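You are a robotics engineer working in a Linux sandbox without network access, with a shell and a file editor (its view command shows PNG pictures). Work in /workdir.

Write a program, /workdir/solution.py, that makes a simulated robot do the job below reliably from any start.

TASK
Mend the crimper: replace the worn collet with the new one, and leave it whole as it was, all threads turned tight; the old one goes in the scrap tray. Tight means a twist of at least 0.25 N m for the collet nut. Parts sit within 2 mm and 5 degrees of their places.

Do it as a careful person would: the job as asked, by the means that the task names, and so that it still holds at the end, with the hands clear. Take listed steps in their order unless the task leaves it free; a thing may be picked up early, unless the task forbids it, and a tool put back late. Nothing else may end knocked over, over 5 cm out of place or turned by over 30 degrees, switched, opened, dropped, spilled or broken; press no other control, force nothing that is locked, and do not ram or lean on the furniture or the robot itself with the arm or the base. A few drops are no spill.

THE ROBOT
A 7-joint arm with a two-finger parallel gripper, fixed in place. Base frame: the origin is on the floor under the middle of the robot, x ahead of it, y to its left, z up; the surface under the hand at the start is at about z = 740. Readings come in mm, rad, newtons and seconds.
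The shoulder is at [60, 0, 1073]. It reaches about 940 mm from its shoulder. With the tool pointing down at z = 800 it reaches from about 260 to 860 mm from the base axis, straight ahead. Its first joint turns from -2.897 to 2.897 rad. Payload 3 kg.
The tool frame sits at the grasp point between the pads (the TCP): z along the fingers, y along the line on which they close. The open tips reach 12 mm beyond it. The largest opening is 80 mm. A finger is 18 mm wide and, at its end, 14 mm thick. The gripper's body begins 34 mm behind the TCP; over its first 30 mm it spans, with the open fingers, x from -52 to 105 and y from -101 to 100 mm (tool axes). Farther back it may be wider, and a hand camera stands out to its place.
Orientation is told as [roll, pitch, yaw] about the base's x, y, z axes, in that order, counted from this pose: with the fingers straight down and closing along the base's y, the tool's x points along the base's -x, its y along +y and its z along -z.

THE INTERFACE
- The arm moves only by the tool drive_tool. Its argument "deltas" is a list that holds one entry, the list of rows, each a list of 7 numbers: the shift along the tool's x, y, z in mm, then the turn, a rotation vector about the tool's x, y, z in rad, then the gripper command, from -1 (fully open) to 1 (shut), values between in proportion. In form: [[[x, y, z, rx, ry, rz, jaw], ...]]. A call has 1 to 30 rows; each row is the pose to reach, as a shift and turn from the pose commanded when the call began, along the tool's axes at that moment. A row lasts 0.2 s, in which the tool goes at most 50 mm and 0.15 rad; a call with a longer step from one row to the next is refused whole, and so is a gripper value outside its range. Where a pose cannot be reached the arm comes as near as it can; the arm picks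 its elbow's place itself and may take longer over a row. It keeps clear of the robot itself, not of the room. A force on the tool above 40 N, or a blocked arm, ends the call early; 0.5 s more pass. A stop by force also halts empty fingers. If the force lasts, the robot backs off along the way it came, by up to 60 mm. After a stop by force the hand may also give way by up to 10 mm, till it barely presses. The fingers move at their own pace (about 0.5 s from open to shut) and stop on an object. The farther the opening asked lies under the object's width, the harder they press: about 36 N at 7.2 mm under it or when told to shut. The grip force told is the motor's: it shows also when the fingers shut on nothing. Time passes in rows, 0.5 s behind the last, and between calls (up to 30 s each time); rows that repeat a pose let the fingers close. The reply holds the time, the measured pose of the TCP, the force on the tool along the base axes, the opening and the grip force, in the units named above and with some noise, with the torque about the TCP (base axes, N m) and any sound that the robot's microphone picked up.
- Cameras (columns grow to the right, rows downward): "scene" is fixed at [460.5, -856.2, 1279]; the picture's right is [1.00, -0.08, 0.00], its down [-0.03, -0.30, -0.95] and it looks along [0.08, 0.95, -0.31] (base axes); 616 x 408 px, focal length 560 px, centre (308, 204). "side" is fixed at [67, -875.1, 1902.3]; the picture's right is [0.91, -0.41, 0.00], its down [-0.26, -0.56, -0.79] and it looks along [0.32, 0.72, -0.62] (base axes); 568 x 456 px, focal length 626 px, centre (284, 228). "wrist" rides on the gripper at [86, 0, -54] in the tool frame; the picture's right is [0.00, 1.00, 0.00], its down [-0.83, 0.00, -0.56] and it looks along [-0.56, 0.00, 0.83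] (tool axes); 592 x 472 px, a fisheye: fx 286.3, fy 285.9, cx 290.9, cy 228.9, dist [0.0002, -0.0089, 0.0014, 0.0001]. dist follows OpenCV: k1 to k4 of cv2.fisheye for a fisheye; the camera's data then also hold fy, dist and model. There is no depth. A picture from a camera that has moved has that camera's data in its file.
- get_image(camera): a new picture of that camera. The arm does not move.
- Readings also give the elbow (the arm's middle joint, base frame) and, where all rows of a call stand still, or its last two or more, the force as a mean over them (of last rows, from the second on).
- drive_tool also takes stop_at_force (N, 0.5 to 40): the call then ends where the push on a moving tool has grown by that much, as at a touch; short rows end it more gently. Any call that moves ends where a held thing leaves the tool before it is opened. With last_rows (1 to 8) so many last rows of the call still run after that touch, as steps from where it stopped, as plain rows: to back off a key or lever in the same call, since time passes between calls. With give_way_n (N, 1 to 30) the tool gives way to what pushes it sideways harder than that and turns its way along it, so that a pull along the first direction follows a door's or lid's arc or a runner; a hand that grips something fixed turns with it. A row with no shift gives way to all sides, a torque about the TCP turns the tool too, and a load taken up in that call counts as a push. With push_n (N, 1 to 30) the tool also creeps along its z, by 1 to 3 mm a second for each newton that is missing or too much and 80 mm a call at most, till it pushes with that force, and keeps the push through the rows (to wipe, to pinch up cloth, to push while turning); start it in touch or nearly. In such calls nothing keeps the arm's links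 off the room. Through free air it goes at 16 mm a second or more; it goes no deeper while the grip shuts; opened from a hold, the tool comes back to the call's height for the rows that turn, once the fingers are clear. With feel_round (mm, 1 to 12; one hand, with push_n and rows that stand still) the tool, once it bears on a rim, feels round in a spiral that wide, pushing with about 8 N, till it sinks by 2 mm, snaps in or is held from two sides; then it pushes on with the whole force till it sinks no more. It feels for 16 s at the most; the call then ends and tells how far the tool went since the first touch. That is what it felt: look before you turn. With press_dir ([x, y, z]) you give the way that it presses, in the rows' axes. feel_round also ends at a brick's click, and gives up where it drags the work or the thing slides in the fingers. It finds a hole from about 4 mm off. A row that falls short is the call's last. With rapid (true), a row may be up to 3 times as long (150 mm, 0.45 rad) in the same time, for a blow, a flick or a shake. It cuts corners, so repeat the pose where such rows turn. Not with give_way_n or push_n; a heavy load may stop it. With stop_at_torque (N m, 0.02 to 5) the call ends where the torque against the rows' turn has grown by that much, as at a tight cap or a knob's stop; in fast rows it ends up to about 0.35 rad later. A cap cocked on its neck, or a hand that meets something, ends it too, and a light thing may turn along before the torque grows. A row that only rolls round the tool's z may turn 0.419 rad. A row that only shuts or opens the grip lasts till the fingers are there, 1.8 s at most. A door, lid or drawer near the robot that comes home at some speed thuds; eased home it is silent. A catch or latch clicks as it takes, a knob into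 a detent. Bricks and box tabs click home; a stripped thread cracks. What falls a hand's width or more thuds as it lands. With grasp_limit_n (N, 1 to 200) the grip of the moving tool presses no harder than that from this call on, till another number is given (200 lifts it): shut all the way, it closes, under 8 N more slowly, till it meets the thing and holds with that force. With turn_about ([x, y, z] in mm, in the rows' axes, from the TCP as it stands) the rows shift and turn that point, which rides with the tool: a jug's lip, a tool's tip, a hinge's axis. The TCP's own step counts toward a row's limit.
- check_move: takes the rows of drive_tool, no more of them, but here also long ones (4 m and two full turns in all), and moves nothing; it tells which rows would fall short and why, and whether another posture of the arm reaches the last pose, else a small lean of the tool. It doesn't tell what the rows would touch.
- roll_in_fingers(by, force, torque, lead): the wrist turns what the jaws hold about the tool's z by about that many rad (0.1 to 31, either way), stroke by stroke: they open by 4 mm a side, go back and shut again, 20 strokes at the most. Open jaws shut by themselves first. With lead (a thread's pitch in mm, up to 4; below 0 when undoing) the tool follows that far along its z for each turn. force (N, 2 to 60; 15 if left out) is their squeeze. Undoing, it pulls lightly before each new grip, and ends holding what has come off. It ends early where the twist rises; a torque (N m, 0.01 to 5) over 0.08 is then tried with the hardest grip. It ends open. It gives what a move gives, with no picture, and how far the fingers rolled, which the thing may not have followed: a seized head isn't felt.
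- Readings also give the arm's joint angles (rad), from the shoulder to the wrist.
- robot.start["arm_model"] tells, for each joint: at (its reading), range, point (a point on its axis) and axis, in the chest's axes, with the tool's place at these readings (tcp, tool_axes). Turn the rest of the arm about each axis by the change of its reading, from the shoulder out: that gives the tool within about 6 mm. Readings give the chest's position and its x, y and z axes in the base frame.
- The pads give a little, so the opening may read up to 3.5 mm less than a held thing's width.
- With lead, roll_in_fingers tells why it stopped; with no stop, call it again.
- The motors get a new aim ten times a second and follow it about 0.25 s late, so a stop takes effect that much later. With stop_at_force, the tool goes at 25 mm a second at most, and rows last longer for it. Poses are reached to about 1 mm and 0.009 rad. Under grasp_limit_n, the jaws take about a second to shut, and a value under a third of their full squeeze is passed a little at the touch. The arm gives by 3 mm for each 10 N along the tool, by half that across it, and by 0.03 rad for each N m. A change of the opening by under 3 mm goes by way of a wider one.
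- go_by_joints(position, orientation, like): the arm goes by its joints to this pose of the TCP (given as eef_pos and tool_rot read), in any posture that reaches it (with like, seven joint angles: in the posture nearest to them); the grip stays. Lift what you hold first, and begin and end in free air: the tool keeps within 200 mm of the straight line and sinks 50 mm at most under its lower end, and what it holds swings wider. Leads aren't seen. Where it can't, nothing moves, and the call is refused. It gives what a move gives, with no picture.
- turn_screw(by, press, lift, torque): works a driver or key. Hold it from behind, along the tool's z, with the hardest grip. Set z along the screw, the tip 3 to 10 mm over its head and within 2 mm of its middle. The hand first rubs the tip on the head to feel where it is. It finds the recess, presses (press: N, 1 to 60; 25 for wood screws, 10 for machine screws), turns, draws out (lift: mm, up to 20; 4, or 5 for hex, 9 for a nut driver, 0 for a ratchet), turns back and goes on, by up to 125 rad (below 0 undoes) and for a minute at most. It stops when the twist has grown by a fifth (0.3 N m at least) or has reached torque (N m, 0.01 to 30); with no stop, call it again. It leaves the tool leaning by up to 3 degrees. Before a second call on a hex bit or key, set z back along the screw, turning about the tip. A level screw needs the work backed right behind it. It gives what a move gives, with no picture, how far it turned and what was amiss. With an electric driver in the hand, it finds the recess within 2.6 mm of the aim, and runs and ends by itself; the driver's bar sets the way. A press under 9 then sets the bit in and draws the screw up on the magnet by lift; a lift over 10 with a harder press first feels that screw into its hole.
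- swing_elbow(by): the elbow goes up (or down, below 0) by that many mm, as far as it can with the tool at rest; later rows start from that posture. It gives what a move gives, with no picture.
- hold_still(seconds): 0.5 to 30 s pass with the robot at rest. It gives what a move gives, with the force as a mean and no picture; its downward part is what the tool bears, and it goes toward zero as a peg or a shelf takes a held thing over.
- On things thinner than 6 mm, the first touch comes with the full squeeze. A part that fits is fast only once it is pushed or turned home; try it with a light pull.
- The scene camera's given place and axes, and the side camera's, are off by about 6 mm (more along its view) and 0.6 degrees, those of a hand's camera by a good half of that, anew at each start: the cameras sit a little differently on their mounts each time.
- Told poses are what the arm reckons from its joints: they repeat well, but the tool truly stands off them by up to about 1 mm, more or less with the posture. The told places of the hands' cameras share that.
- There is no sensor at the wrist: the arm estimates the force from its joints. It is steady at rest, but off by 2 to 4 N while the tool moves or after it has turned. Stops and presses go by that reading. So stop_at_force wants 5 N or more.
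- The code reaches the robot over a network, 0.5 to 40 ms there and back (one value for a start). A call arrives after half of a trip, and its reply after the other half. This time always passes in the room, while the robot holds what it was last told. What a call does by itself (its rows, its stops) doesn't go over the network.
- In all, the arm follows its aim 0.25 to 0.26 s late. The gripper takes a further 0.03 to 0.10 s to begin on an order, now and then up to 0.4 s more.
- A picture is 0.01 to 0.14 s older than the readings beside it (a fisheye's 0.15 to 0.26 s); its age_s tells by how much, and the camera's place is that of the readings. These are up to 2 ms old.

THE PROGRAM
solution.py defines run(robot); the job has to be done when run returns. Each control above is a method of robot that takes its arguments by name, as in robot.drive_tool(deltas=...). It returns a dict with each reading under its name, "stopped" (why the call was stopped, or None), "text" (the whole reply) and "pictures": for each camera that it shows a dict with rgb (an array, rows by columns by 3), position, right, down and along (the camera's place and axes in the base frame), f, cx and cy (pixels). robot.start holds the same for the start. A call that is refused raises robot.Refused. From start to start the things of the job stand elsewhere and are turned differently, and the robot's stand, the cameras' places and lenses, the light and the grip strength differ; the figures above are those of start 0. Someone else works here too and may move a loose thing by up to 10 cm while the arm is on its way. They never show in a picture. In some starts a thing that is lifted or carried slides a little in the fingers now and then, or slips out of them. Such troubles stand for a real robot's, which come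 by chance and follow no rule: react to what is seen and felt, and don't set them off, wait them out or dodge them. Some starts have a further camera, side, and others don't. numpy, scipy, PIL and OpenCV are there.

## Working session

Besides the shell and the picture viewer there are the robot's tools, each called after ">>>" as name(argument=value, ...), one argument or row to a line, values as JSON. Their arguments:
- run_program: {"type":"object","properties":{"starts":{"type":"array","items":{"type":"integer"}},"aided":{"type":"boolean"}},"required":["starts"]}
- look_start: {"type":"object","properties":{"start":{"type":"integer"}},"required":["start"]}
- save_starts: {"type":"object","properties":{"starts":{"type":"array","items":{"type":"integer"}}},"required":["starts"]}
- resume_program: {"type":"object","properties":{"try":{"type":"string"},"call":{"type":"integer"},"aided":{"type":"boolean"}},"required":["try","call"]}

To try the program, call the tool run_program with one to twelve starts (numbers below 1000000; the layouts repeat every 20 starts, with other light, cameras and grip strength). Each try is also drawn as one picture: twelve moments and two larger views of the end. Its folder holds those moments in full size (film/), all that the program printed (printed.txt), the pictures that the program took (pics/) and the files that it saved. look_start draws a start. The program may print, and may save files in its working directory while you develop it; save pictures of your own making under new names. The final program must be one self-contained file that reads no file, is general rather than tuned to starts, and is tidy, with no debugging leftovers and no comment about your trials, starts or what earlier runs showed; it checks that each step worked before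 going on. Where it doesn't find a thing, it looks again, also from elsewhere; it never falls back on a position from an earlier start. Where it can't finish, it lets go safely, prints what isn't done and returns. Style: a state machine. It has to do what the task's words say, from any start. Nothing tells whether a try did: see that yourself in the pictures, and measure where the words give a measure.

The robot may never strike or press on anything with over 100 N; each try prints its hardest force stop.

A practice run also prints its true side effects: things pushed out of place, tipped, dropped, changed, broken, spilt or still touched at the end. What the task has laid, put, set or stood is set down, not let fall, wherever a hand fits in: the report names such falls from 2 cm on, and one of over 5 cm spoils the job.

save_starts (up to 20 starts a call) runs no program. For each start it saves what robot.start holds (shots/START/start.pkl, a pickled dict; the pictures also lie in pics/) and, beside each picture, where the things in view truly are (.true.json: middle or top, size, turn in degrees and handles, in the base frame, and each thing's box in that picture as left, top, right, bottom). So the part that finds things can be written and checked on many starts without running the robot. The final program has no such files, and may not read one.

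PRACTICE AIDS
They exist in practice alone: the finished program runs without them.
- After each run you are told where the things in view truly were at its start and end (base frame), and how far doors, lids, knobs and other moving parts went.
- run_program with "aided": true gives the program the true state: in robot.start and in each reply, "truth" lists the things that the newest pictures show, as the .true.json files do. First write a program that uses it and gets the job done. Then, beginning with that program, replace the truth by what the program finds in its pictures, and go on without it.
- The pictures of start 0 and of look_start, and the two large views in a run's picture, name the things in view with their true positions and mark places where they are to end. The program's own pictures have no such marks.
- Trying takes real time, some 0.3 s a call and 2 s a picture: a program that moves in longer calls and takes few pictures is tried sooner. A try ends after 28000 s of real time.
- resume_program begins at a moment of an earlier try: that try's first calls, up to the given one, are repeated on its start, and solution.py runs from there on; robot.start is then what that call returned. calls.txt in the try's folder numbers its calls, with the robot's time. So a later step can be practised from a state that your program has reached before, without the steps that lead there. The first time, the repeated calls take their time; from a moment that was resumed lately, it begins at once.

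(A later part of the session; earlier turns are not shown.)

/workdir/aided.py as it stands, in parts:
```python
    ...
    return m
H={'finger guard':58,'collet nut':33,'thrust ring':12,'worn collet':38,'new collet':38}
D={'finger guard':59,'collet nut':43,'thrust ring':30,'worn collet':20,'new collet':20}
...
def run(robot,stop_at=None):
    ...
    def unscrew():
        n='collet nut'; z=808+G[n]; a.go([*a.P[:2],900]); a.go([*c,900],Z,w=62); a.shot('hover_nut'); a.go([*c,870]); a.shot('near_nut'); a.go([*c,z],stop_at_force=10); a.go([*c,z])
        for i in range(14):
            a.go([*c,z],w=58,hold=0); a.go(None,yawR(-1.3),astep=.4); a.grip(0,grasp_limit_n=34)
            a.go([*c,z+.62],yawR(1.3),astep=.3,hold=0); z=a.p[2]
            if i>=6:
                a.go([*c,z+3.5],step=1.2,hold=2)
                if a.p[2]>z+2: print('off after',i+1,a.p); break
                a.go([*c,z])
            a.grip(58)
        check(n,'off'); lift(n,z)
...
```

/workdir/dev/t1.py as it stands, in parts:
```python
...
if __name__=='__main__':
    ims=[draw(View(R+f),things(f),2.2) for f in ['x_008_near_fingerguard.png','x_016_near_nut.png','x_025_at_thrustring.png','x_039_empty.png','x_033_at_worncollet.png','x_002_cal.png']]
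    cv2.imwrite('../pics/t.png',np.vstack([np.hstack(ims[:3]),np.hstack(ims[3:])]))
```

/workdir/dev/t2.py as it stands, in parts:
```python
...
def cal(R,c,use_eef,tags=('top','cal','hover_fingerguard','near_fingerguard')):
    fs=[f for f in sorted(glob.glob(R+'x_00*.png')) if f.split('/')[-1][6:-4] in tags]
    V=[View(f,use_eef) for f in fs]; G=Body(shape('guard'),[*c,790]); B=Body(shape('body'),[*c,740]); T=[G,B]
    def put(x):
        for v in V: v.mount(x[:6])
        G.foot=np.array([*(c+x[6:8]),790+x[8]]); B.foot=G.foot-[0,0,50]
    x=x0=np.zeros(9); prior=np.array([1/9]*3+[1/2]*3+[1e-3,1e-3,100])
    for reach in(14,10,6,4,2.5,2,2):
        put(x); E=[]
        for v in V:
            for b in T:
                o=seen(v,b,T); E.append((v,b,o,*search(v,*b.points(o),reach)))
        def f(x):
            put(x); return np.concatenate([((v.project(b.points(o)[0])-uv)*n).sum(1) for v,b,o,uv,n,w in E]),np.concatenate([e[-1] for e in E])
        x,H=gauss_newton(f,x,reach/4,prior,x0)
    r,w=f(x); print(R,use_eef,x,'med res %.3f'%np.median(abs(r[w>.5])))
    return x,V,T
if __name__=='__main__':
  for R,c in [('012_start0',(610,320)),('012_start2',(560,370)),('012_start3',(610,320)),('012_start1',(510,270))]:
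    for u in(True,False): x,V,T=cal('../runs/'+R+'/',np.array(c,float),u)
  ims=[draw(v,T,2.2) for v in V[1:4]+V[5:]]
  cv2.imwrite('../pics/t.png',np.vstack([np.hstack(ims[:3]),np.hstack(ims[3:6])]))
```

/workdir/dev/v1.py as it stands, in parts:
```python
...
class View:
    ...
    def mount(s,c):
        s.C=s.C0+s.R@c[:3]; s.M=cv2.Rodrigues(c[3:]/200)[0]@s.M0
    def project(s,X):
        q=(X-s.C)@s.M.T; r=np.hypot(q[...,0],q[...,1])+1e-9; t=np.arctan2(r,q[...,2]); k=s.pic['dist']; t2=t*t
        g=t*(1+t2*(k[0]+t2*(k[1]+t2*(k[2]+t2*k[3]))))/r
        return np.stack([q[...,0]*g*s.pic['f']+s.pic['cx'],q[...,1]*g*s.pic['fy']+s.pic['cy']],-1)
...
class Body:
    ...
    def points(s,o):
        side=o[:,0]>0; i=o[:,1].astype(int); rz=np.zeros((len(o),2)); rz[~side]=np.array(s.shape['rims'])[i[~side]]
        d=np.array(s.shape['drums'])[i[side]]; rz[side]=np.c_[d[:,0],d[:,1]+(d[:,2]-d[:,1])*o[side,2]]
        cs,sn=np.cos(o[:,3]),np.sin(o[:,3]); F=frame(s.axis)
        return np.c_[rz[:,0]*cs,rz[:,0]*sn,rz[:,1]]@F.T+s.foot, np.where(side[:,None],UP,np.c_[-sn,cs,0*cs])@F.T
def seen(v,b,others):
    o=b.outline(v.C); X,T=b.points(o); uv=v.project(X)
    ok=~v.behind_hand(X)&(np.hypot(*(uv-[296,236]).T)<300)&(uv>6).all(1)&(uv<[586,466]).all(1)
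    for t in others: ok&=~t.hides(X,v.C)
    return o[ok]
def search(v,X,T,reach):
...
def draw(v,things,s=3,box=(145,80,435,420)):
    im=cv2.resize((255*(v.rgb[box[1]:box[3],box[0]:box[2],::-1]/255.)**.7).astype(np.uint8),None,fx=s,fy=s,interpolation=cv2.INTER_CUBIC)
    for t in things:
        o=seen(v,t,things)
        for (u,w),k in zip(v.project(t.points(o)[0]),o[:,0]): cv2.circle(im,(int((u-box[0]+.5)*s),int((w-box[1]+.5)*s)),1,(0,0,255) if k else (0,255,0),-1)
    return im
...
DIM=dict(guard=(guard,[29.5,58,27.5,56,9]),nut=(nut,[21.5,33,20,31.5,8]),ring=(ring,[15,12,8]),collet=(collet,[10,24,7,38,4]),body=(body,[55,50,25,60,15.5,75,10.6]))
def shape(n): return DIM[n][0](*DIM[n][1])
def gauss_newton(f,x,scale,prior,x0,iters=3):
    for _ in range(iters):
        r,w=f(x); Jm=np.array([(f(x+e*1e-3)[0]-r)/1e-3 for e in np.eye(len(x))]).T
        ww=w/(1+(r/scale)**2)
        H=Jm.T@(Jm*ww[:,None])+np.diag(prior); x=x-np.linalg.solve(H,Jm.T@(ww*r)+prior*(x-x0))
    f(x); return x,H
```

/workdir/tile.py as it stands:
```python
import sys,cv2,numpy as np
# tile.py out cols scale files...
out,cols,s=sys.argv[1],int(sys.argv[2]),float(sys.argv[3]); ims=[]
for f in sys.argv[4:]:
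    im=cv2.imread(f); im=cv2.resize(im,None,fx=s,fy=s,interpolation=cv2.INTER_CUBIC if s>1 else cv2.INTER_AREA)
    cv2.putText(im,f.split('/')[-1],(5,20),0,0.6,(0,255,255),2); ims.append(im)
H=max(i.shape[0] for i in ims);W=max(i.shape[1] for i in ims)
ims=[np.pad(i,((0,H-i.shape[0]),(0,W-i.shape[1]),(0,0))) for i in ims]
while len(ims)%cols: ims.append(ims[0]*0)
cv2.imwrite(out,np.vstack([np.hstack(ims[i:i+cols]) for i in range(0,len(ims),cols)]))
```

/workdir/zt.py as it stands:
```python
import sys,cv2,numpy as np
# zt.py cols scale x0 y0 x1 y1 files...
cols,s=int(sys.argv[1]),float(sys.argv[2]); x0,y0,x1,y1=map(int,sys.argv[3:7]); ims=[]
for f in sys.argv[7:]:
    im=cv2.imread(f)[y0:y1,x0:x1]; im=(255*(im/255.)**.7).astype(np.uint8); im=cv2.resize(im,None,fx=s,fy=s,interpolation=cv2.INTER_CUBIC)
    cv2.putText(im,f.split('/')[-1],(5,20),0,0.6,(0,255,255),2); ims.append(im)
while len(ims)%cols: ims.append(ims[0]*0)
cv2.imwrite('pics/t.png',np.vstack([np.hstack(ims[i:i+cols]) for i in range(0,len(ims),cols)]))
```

```bash
cd /workdir/dev; cat > t4.py <<'E'
from t2 import *
DIM['guard']=(guard,[29.3,58,27.5,55.6,8.7]); DIM['body']=(body,[54.9,49.2,25,60,15.5,75,10.6])
for R,c in [('015_start0',(610,320)),('015_start2',(560,370)),('015_start5',(660,170)),('015_start1',(510,270))]:
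  for tag,u in (('a',False),('b',True),('b',False)):
    c=np.array(c,float); V=[View(f,u) for f in sorted(glob.glob(f'../runs/{R}/x_*_{tag}.png'))]
    G=Body(shape('guard'),[*c,790]); B=Body(shape('body'),[*c,740]); T=[G,B]
    def put(x):
        for v in V: v.mount(x[:6])
        G.foot=np.array([*(c+x[6:8]),790+x[8]]); B.foot=G.foot-[0,0,50]
    x=x0=np.zeros(9); prior=np.array([1/9]*3+[1/2]*3+[1e-3,1e-3,1e-3])
    for reach in(14,10,6,4,2.5,2,2):
        put(x); E=[]
        for v in V:
            for b in T:
                o=seen(v,b,T); E.append((v,b,o,*search(v,*b.points(o),reach)))
        def f(x):
            put(x); return np.concatenate([((v.project(b.points(o)[0])-uv)*n).sum(1) for v,b,o,uv,n,w in E]),np.concatenate([e[-1] for e in E])
        x,H=gauss_newton(f,x,reach/4,prior,x0)
    r,w=f(x); print(R,tag,u,x,'med res %.3f'%np.median(abs(r[w>.5])))
    out=[]; res=[]
    for v in V:
        Ev=[e for e in E if e[0] is v]
        def g(y): return np.concatenate([((v.project(b.points(o)[0]+y)-uv)*n).sum(1) for v,b,o,uv,n,w in Ev]),np.concatenate([e[-1] for e in Ev])
        y,_=gauss_newton(g,np.zeros(3),.5,np.ones(3)*.01,np.zeros(3)); out.append(y); r,w=g(y); res.append(np.median(abs(r[w>.5])))
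    np.set_printoptions(precision=1); print('    ',*out,'%.2f'%np.mean(res));np.set_printoptions(precision=2)
E
time python3 t4.py
```

```text
015_start0 a False [-1.67 -1.38  1.67  0.93 -1.59  0.49 -0.16 -0.39 -0.37] med res 0.402
     [ 0.2 -0.2 -0.8] [ 0.1 -0.3  0.3] [-0.1  0.2  0.6] [ 0.   0.  -0.1] [ 0.4 -0.1  0.1] [-0.5  0.2  0.3] [-0.2  0.2 -0. ] [ 0.  -0.1  0.4] [0.  0.4 0.6] [-0.3 -0.1 -0.2] 0.28
015_start0 b True [-1.64 -1.24  1.96  0.81 -1.08  0.06 -0.19  0.18 -0.08] med res 0.327
     [ 0.4  0.  -1. ] [-0.   0.1 -0.3] [-0.1  0.1  0.1] [ 0.2  0.1 -0.4] [-0.   0.1 -0.1] [-0.   0.4  0. ] [ 0.1 -0.4 -0.3] [0. 0. 0.] [ 0.2 -0.1 -0.2] [ 0.2 -0.1 -0.2] 0.27
015_start0 b False [-1.63 -1.13  1.72  1.   -1.04 -0.23 -0.45 -0.43  0.07] med res 0.342
     [ 0.2  0.1 -1. ] [ 0.  -0.  -0.3] [-0.1  0.1  0.2] [ 0.2 -0.  -0.6] [0. 0. 0.] [0.1 0.5 0.1] [ 0.  -0.3 -0.2] [0.1 0.2 0. ] [ 0.3 -0.1 -0.2] [ 0.2  0.  -0.2] 0.26
015_start2 a False [-2.12 -2.56  2.97  0.46 -0.54  1.01  0.69 -0.14 -0.6 ] med res 0.408
     [ 0.1 -0.1 -0.6] [-0.1  0.2 -0.3] [-0.1  0.3  0.3] [ 0.2  0.2 -0.4] [-0.2 -0.  -0.1] [ 0.1  0.1 -0.1] [ 0.2 -0.4 -0.1] [-0.1  0.   1. ] [ 0.7  0.  -0.8] [ 0.3 -0.1 -0.2] 0.30
015_start2 b True [-2.17 -2.52  2.45  0.24 -0.39  0.72  0.19 -0.07 -0.01] med res 0.339
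     [ 0.2 -0.  -0.6] [ 0.   0.1 -0.2] [-0.   0.1  0.3] [ 0.4  0.  -0.5] [ 0.  -0.   0.1] [ 0.1  0.3 -0.1] [-0.1 -0.4  0.1] [-0.1  0.1  0.3] [ 0.3 -0.  -0.4] [ 0.1  0.1 -0.3] 0.29
015_start2 b False [-2.29 -2.11  2.02  0.26  0.1   0.69  0.62  0.07  0.39] med res 0.366
     [ 0.1 -0.1 -0.5] [ 0.   0.  -0.1] [-0.1  0.1  0.3] [ 0.2 -0.  -0.5] [-0.  0. -0.] [ 0.2  0.3 -0.1] [-0.1 -0.3 -0.1] [-0.1  0.4  0.4] [ 0.4 -0.1 -0.6] [ 0.2 -0.  -0.2] 0.29
015_start5 a False [-1.22 -1.89 -0.08 -0.61 -1.22  0.34  0.9  -0.98 -0.31] med res 0.413
     [ 0.1 -0.1 -0.7] [0.  0.2 0.2] [0.2 0.2 0.4] [ 0.3  0.1 -0.5] [-0.1 -0.1 -0.2] [-0.2  0.3  0.1] [ 0.3 -0.3 -0.3] [ 0.  -0.4  0.2] [ 0.6  0.5 -0.6] [ 0.2 -0.1 -0.7] 0.25
015_start5 b True [-0.86 -2.11 -0.47 -0.36 -1.28  0.48  0.61 -0.99  0.32] med res 0.277
     [ 0.1  0.  -0.3] [-0.   0.1 -0.1] [-0.   0.1  0.1] [ 0.2 -0.2 -0.5] [-0.1 -0.   0. ] [-0.1  0.1  0.1] [ 0.1 -0.2 -0.3] [ 0.1 -0.1  0.1] [ 0.3  0.  -0.3] [0.  0.2 0.1] 0.24
015_start5 b False [-1.36 -1.76 -1.19 -0.48 -0.77  0.07  1.23 -1.1   0.95] med res 0.297
     [ 0.2  0.  -0.4] [-0.1  0.1 -0.1] [-0.   0.1 -0.1] [ 0.3 -0.  -0.6] [ 0.  0. -0.] [-0.1  0.4 -0. ] [ 0.1 -0.3 -0. ] [ 0.  -0.   0.1] [ 0.2  0.  -0.2] [ 0.2 -0.1 -0.1] 0.24
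015_start1 a False [-6.52 -1.89  2.41  0.94  0.33 -0.16  0.38 -0.29 -0.47] med res 0.461
     [ 0.2  0.1 -1.4] [ 0.1  0.4 -0.2] [ 0.2 -0.2 -0.3] [ 0.2  0.3 -0.7] [-0.2 -0.1 -0.4] [ 0.   0.4 -0.2] [ 0.1 -0.7 -0.4] [-0.1 -0.1  0.9] [ 0.1 -0.5 -0.5] [ 0.5  0.  -0.6] 0.27
015_start1 b True [-6.08 -1.96  2.14  0.72  0.43  0.05 -0.02 -0.17  0.08] med res 0.350
     [ 0.4  0.1 -1.2] [ 0.   0.1 -0.2] [ 0.  -0.1 -0.1] [ 0.3 -0.  -0.5] [-0.1  0.   0.1] [-0.1  0.4 -0.1] [-0.1 -0.3 -0.1] [0.  0.1 0. ] [ 0.2 -0.  -0.1] [ 0.3 -0.1 -0.3] 0.28
015_start1 b False [-6.35 -1.89  1.68  0.96  0.39 -0.4   0.37 -0.2   0.08] med res 0.328
     [ 0.2  0.1 -1.1] [ 0.   0.1 -0.2] [ 0.  -0.1 -0.1] [ 0.2  0.2 -0.4] [-0.  0. -0.] [-0.1  0.4 -0.1] [-0.  -0.5 -0. ] [ 0.  -0.   0.2] [ 0.3 -0.  -0.3] [ 0.1 -0.1 -0.2] 0.27
real	0m16.439s
user	0m16.244s
sys	0m0.204s
```

```bash
cd /workdir; R=runs/012_start1; python3 zt.py 4 2.6 205 150 385 420 $R/x_044_lifted_newcollet.png $R/x_045_over_newcollet.png $R/x_041_near_newcollet.png $R/x_053_over_thrustring.png $R/x_049_near_thrustring.png $R/x_057_near_colletnut.png $R/x_061_over_colletnut.png $R/x_047_left_newcollet.png
```

```text
(no output)
```

View /workdir/pics/t.png

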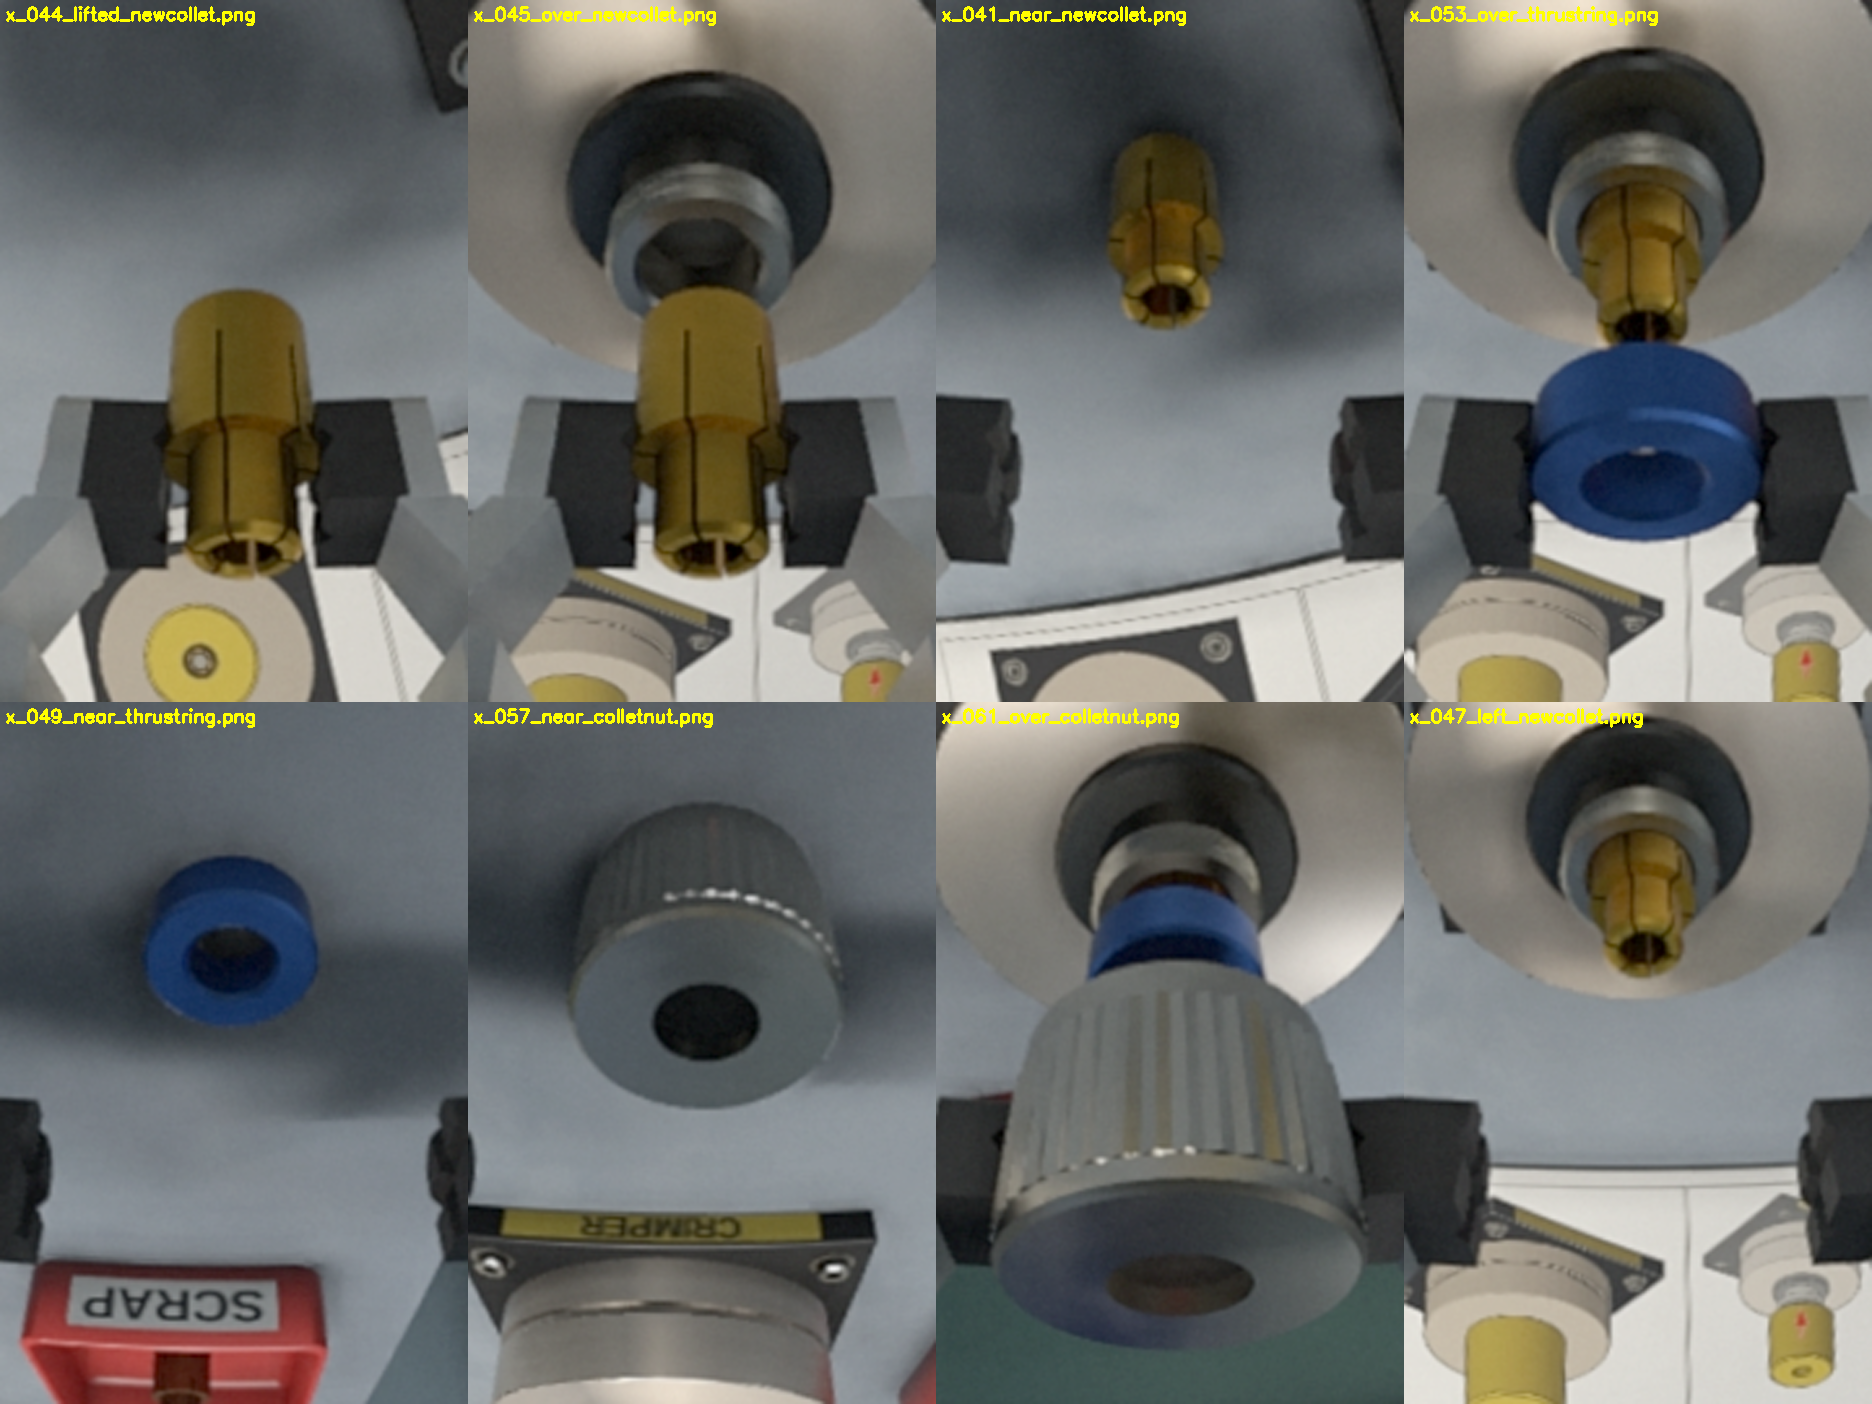

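```bash
cd /workdir; ls runs/012_start2 | grep -E "lost|stopped"; ls runs/012_start0 | grep -v "^x_"; python3 tile.py pics/t.png 3 1.05 runs/012_start0/x_019*.png runs/012_start0/x_020*.png runs/012_start0/x_021*.png runs/012_start2/*stopped*.png runs/012_start2/*lost*.png; tail -8 runs/012_start0/printed.txt | cut -c1-250;  tail -8 runs/012_start2/printed.txt | cut -c1-250
```

```text
x_044_stopped_newcollet.pkl
x_044_stopped_newcollet.png
x_045_lost.pkl
x_045_lost.png
x_046_losts.pkl
x_046_losts.png
calls.txt
film
film.png
pics
printed.txt
solution.py
off after 9 [609.6 320.  835.7]
off collet nut o 42.6 off [-0.11 -0.39  2.7 ] tilt 0 t 111.2
lifted collet nut o 42.6 off [ 0.74 -0.31  2.6 ] tilt 0 t 113.7
   t 117.0 p [419.9, 310.0, 875.8] r [0.0, 0.001, -0.003] F [1.0, 0.6, 0.6] T [-0.16, -0.14, 0.15] o 0.0 g 24.2 thud stopped in row 11: the held thing left the tool; the commanded pose is now the measured one
stopped collet nut o 0.0 off [-12.19   7.04 113.79] tilt 90 t 117.0
LOST t 117.0 p [419.9, 310.0, 875.8] r [0.0, 0.001, -0.003] F [1.0, 0.6, 0.6] T [-0.16, -0.14, 0.15] o 0.0 g 24.2 thud stopped in row 11: the held thing left the tool; the commanded pose is now the measured one
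   -> ([432.0, 317.0, 762.0], 78.0, 90, [733.0, 791.0])
   -> ([432.0, 317.0, 762.0], 78.0, 90, [733.0, 791.0])
   left worn collet ([585.0, 218.0, 763.0], -90.0, 0, [744.0, 782.0])
gripped new collet o 18.6 off [ 0.33 -0.19 11.3 ] tilt 0 t 174.9
   t 178.5 p [702.2, 270.5, 860.5] r [0.0, -0.005, -0.004] F [0.0, 0.5, 0.5] T [-0.09, -0.04, -0.09] o 0.0 g 23.0  stopped in row 3: the held thing left the tool; the commanded pose is now the measured one
stopped new collet o 0.0 off [  0.63 -29.5  110.5 ] tilt 90 t 178.5
LOST t 178.5 p [702.2, 270.5, 860.5] r [0.0, -0.005, -0.004] F [0.0, 0.5, 0.5] T [-0.09, -0.04, -0.09] o 0.0 g 23.0  stopped in row 3: the held thing left the tool; the commanded pose is now the measured one
   -> ([702.0, 241.0, 750.0], 1.0, 90, [737.0, 763.0])
   -> ([702.0, 241.0, 750.0], 1.0, 90, [737.0, 763.0])
GIVE UP new collet
```

View /workdir/pics/t.png

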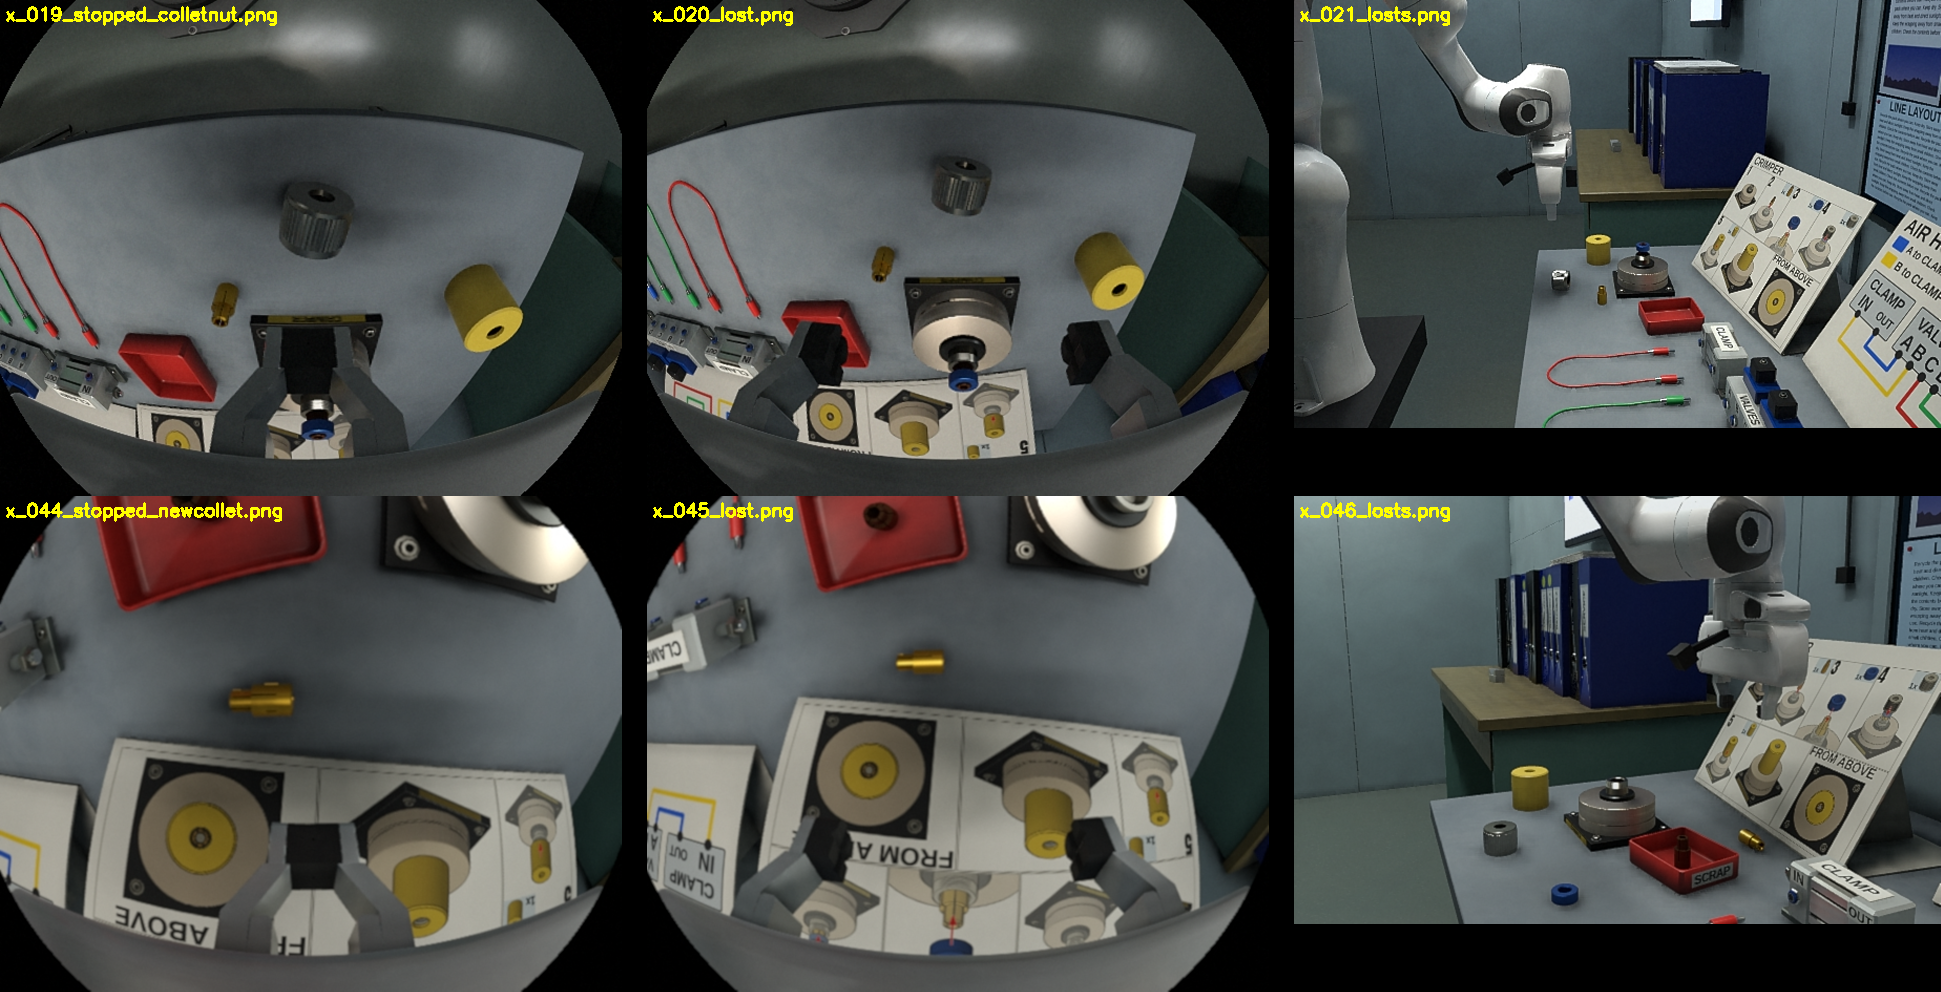

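```bash
cd /workdir/dev; cat > t5.py <<'E'
from t2 import *
DIM['guard']=(guard,[29.3,58,27.5,55.6,8.7]); DIM['body']=(body,[54.9,49.2,25,60,15.5,75,10.6])
def nut(R,zk,rb,zc,rt,H,h): return dict(drums=[(rb,0,zk),(R,zk,zc),(rt,zc,H)],rims=[(rb,0),(R,zc),(rt,H),(h,H)])
def ring(R,z0,z1,H,h): return dict(drums=[(R,z0,z1)],rims=[(R,z0),(R,z1),(h,H)])
def collet(R,z0,S,r,zn,h,H): return dict(drums=[(R,z0,S),(r,S,zn)],rims=[(R,z0),(R,S),(r,zn),(h,H)])
DIM.update(nut=(nut,[21.3,3,20.5,30.5,19.5,33,7.7]),ring=(ring,[15,.5,11.5,12,8]),collet=(collet,[10,.5,24,7,36.5,4,38]))
ims=[]
def dimfit(R,x,tags,n,foot,others=(),zfree=False):
    V=[View(f,True) for f in sorted(glob.glob(R+'x_*.png')) if f.split('/')[-1][6:-4] in tags or int(f.split('/')[-1][2:5]) in tags]
    for v in V: v.mount(x[:6])
    b=Body(shape(n),foot); d0=np.array(DIM[n][1],float); foot=np.array(foot,float); T=[b,*others]
    def put(y): b.foot=foot+y[:3]; b.shape=DIM[n][0](*(d0+y[3:]))
    y=y0=np.zeros(3+len(d0))
    for reach in(5,4,3,2.5,2,2):
        put(y); E=[]; prior=np.array([.01,.01,1 if zfree else 1e3]+[1e3 if reach>3 else 2]*len(d0))
        for v in V: o=seen(v,b,T); E.append((v,o,*search(v,*b.points(o),reach)))
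        def f(y):
            put(y); return np.concatenate([((v.project(b.points(o)[0])-uv)*n).sum(1) for v,o,uv,n,w in E]),np.concatenate([e[-1] for e in E])
        y,H=gauss_newton(f,y,reach/4,prior,y0)
    r,w=f(y); print(R[-10:],n,len(V),b.foot,d0+y[3:],'%.2f'%np.median(abs(r[w>.5])))
    v=V[min(1,len(V)-1)]; u=v.project(b.foot+[0,0,15 if n!='body' else 65]).astype(int); ims.append(draw(v,T,3,(u[0]-65,u[1]-75,u[0]+65,u[1]+75)))
    return b
for R,c in [('012_start1',(510,270)),('012_start3',(610,320)),('012_start2',(560,370))]:
    R='../runs/'+R+'/'; c=np.array(c,float); x,V,T=cal(R,c,True); c=c+x[6:8]; B=T[1]
    def tr(i,n): return [*View(glob.glob(R+'x_%03d_*.png'%i)[0]).truth[n]['centre'][:2],740]
    def idx(t): return [int(f.split('/')[-1][2:5]) for f in sorted(glob.glob(R+'x_*_%s.png'%t))]
    dimfit(R,x,['hover_nut','near_nut'],'nut',[*c,808],[B])
    dimfit(R,x,['empty'],'body',[*c,740])
    i=idx('hover_newcollet')[0]; dimfit(R,x,[i,i+1,i+2],'collet',tr(i,'new collet'))
    if len(idx('hover_thrustring'))>1:
        i=idx('hover_thrustring')[1]; dimfit(R,x,[i,i+1,i+2],'ring',tr(i,'thrust ring'))
        i=idx('hover_colletnut')[0]; dimfit(R,x,[i,i+1,i+2],'nut',tr(i,'collet nut'))
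        dimfit(R,x,['left_newcollet'],'collet',[*c,801],[B],True)
while len(ims)%5: ims.append(ims[0]*0)
cv2.imwrite('../pics/t.png',np.vstack([np.hstack(ims[i:i+5]) for i in range(0,len(ims),5)]))
E
time python3 t5.py
```

```text
../runs/012_start1/ True [-5.45 -1.75  1.92  1.12  0.26 -0.02 -0.37  0.12 -0.  ] med res 0.424
12_start1/ nut 2 [509.17 270.02 808.  ] [21.63  3.   21.83 31.78 20.56 32.99  8.16] 0.31
12_start1/ body 1 [509.79 270.24 740.  ] [54.51 50.07 25.12 60.04 15.97 73.8  10.45] 0.31
12_start1/ collet 3 [548.56 161.94 740.  ] [10.    1.   24.23  6.89 36.88  4.38 38.55] 0.42
12_start1/ ring 3 [399.82 440.64 740.  ] [15.04  1.61 11.89 12.78  8.23] 0.48
12_start1/ nut 3 [340.66 280.71 740.  ] [21.83  3.   21.25 30.39 20.54 33.56  8.18] 0.32
12_start1/ collet 1 [511.06 271.27 800.96] [ 9.9   0.5  24.09  6.99 36.8   3.95 37.59] 0.25
../runs/012_start3/ True [ 2.86  3.65 -7.21  0.13  1.58 -0.33  0.15  0.73 -0.01] med res 0.369
12_start3/ nut 2 [609.67 320.78 808.  ] [21.89  3.   21.75 30.12 20.42 32.87  8.03] 0.46
12_start3/ body 1 [609.85 319.99 740.  ] [54.62 49.31 25.1  59.71 15.22 75.08 10.97] 0.26
12_start3/ collet 3 [737.98 295.24 740.  ] [ 9.62  0.65 24.05  6.9  36.79  4.13 37.91] 0.61
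12_start3/ ring 3 [498.42 491.39 740.01] [14.78  2.46 12.59 13.4   8.  ] 0.34
12_start3/ nut 3 [438.1  330.53 740.01] [21.69  3.   20.67 31.03 20.19 33.91  8.  ] 0.40
12_start3/ collet 1 [611.23 320.69 801.01] [ 9.96  0.5  23.94  6.92 36.61  4.09 37.95] 0.36
../runs/012_start2/ True [-1.9  -2.24  2.13  0.28 -0.17  0.7  -0.08  0.    0.  ] med res 0.375
12_start2/ nut 2 [559.39 370.01 808.  ] [22.08  3.   21.66 30.99 20.37 33.34  8.  ] 0.21
12_start2/ body 1 [558.95 370.29 740.  ] [54.59 49.97 25.   59.8  15.79 74.16 10.24] 0.32
12_start2/ collet 3 [701.2  269.62 740.  ] [ 9.72  0.9  23.57  6.86 36.75  4.09 38.1 ] 0.46
real	0m5.482s
user	0m5.061s
sys	0m0.278s
```

View /workdir/pics/t.png

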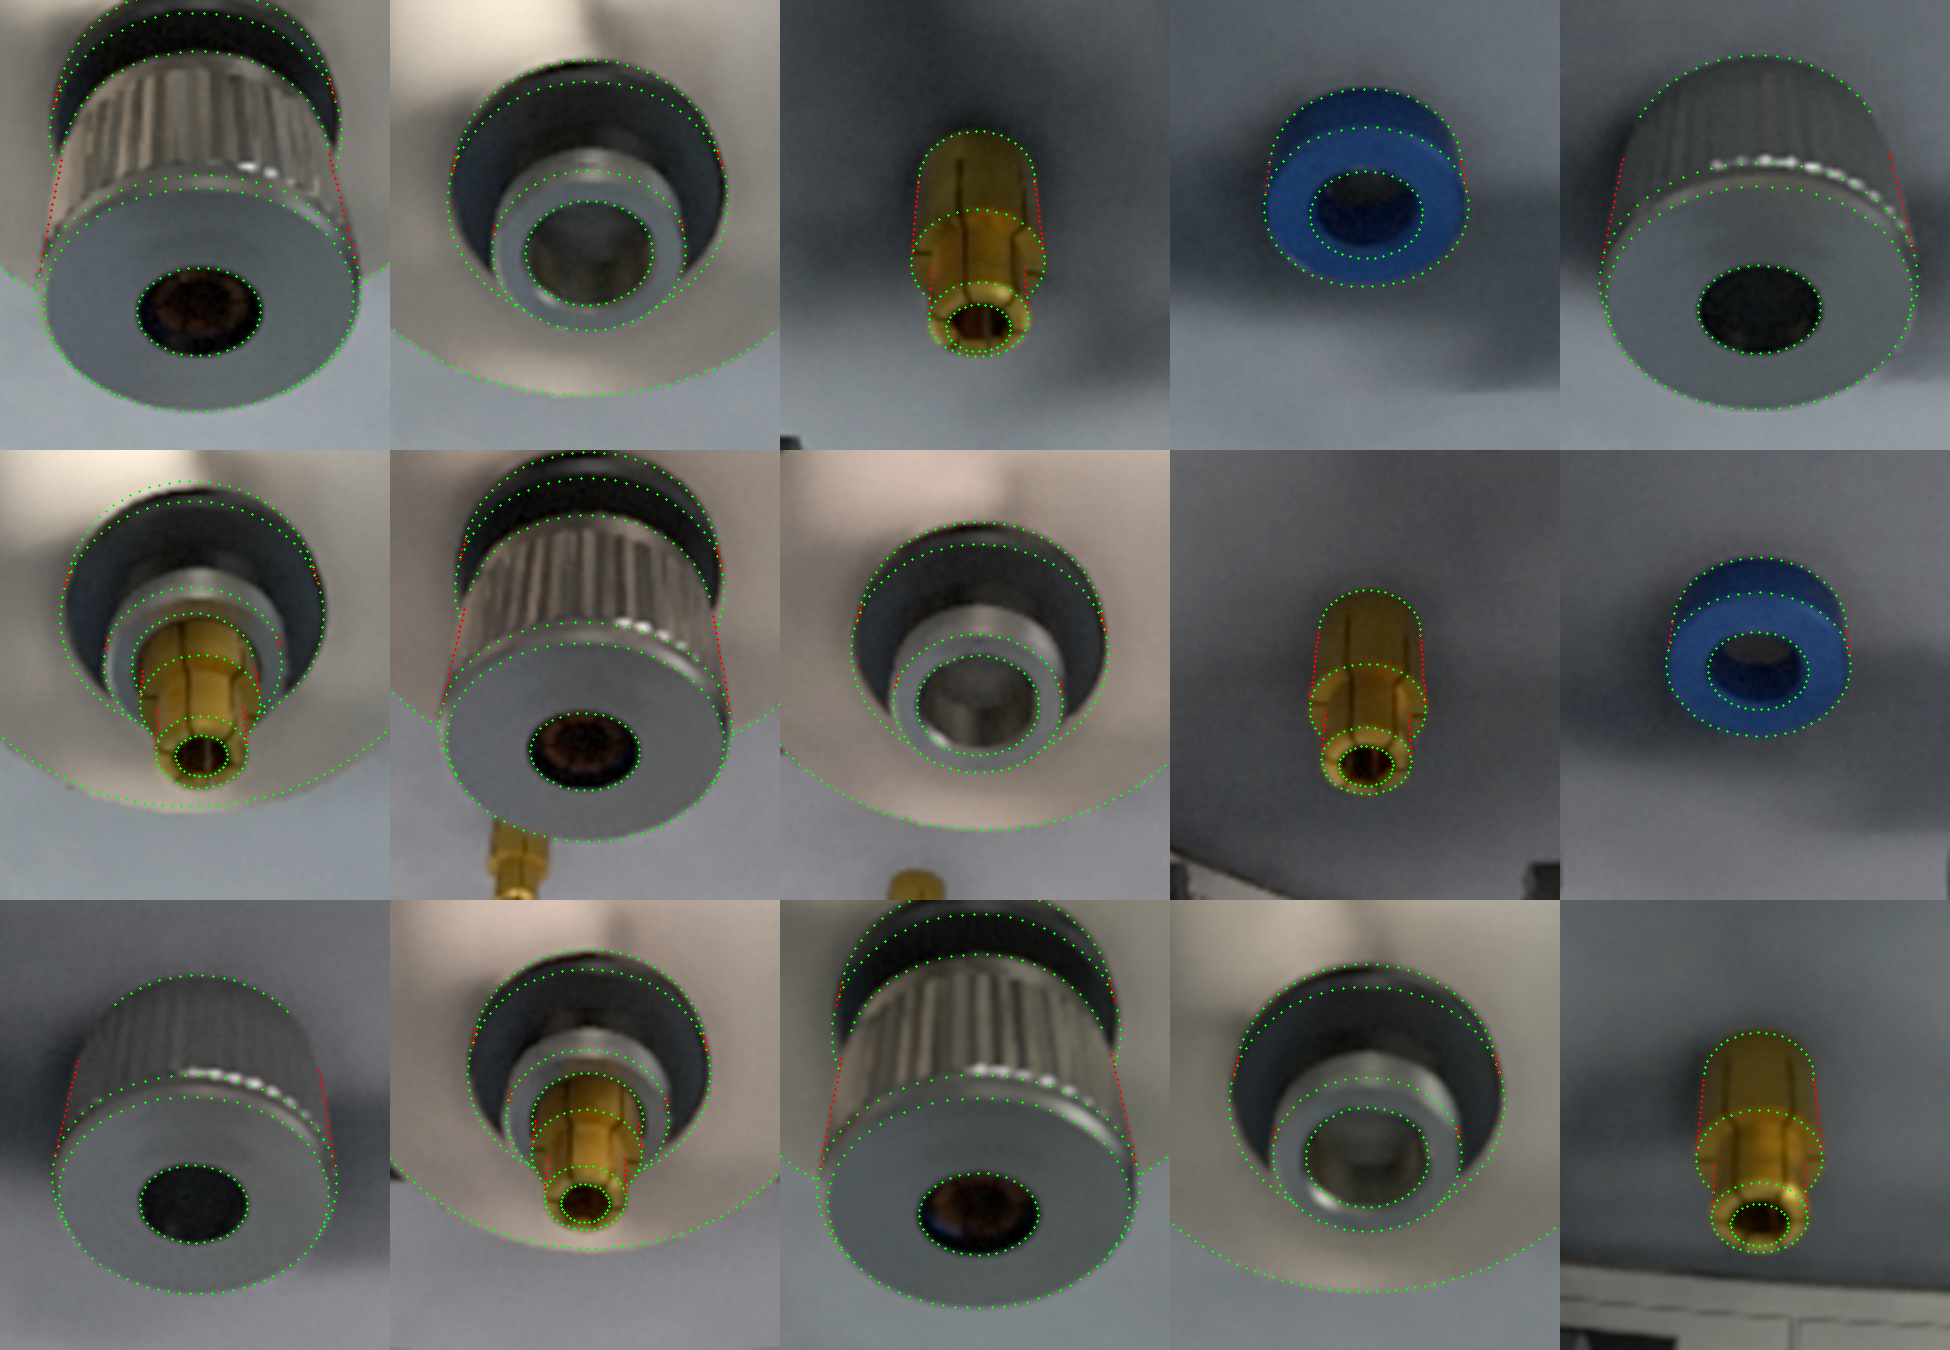

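```bash
cd /workdir/dev; cat > t6.py <<'E'
from v1 import *
import json
ims=[]
def chroma(rgb):
    L=np.log(cv2.GaussianBlur(rgb.astype(np.float32),(0,0),1.2)+8); return np.dstack([L[...,0]-L[...,1],(L[...,0]+L[...,1])/2-L[...,2],L.mean(2)])
for s in range(20):
    st=pickle.load(open(f'../shots/{s}/start.pkl','rb')); p=st['pictures']['wrist']; rgb=p['rgb']; c=chroma(rgb)
    T={t['name']:t for t in json.load(open(glob.glob(f'../shots/{s}/pics/*wrist.true.json')[0]))['things']}
    def at(n):
        if n not in T: return ''
        l,t,r,b=T[n]['box']; q=c[t:b+1,l:r+1].reshape(-1,3); d=np.linalg.norm(q[:,:2]-tab[:2],axis=1); return np.median(q[d>=np.percentile(d,60)],0)-tab
    tab=np.median(c[150:300,200:400].reshape(-1,3),0)
    print(s,st['eef_pos'],st['tool_rot'],'tab',tab,'g',at('finger guard'),'c',at('new collet'),'t',at('scrap tray'),T.get('finger guard',{}).get('centre'))
    ims.append(cv2.resize(rgb[:,:,::-1],None,fx=.66,fy=.66,interpolation=cv2.INTER_AREA))
cv2.imwrite('../pics/t.png',np.vstack([np.hstack(ims[i:i+5]) for i in range(0,20,5)]))
E
python3 t6.py
```

```text
0 [406.6, 377.8, 1024.4] [0.0, 0.0, 0.0] tab [-0.06 -0.05  4.92] g [ 0.19  1.03 -0.41] c [ 0.29  1.1  -0.81] t [ 1.34  0.82 -0.54] [610.0, 320.0, 819.0]
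1 [210.9, 449.5, 1097.4] [0.0, 0.0, 0.0] tab [-0.07 -0.08  4.82] g [ 0.18  0.98 -0.28] c [ 0.23  0.75 -0.32] t  [510.0, 270.0, 819.0]
2 [372.6, 405.1, 1108.9] [0.0, 0.0, 0.0] tab [-0.07 -0.06  4.82] g [ 0.2   1.04 -0.23] c [ 0.28  0.89 -0.62] t  [560.0, 370.0, 819.0]Traceback (most recent call last):
  File "/workdir/dev/t6.py", line 13, in <module>
    print(s,st['eef_pos'],st['tool_rot'],'tab',tab,'g',at('finger guard'),'c',at('new collet'),'t',at('scrap tray'),T.get('finger guard',{}).get('centre'))
                                                                              ~~^^^^^^^^^^^^^^
  File "/workdir/dev/t6.py", line 11, in at
    l,t,r,b=T[n]['box']; q=c[t:b+1,l:r+1].reshape(-1,3); d=np.linalg.norm(q[:,:2]-tab[:2],axis=1); return np.median(q[d>=np.percentile(d,60)],0)-tab
            ~~~~^^^^^^^
KeyError: 'box'
```

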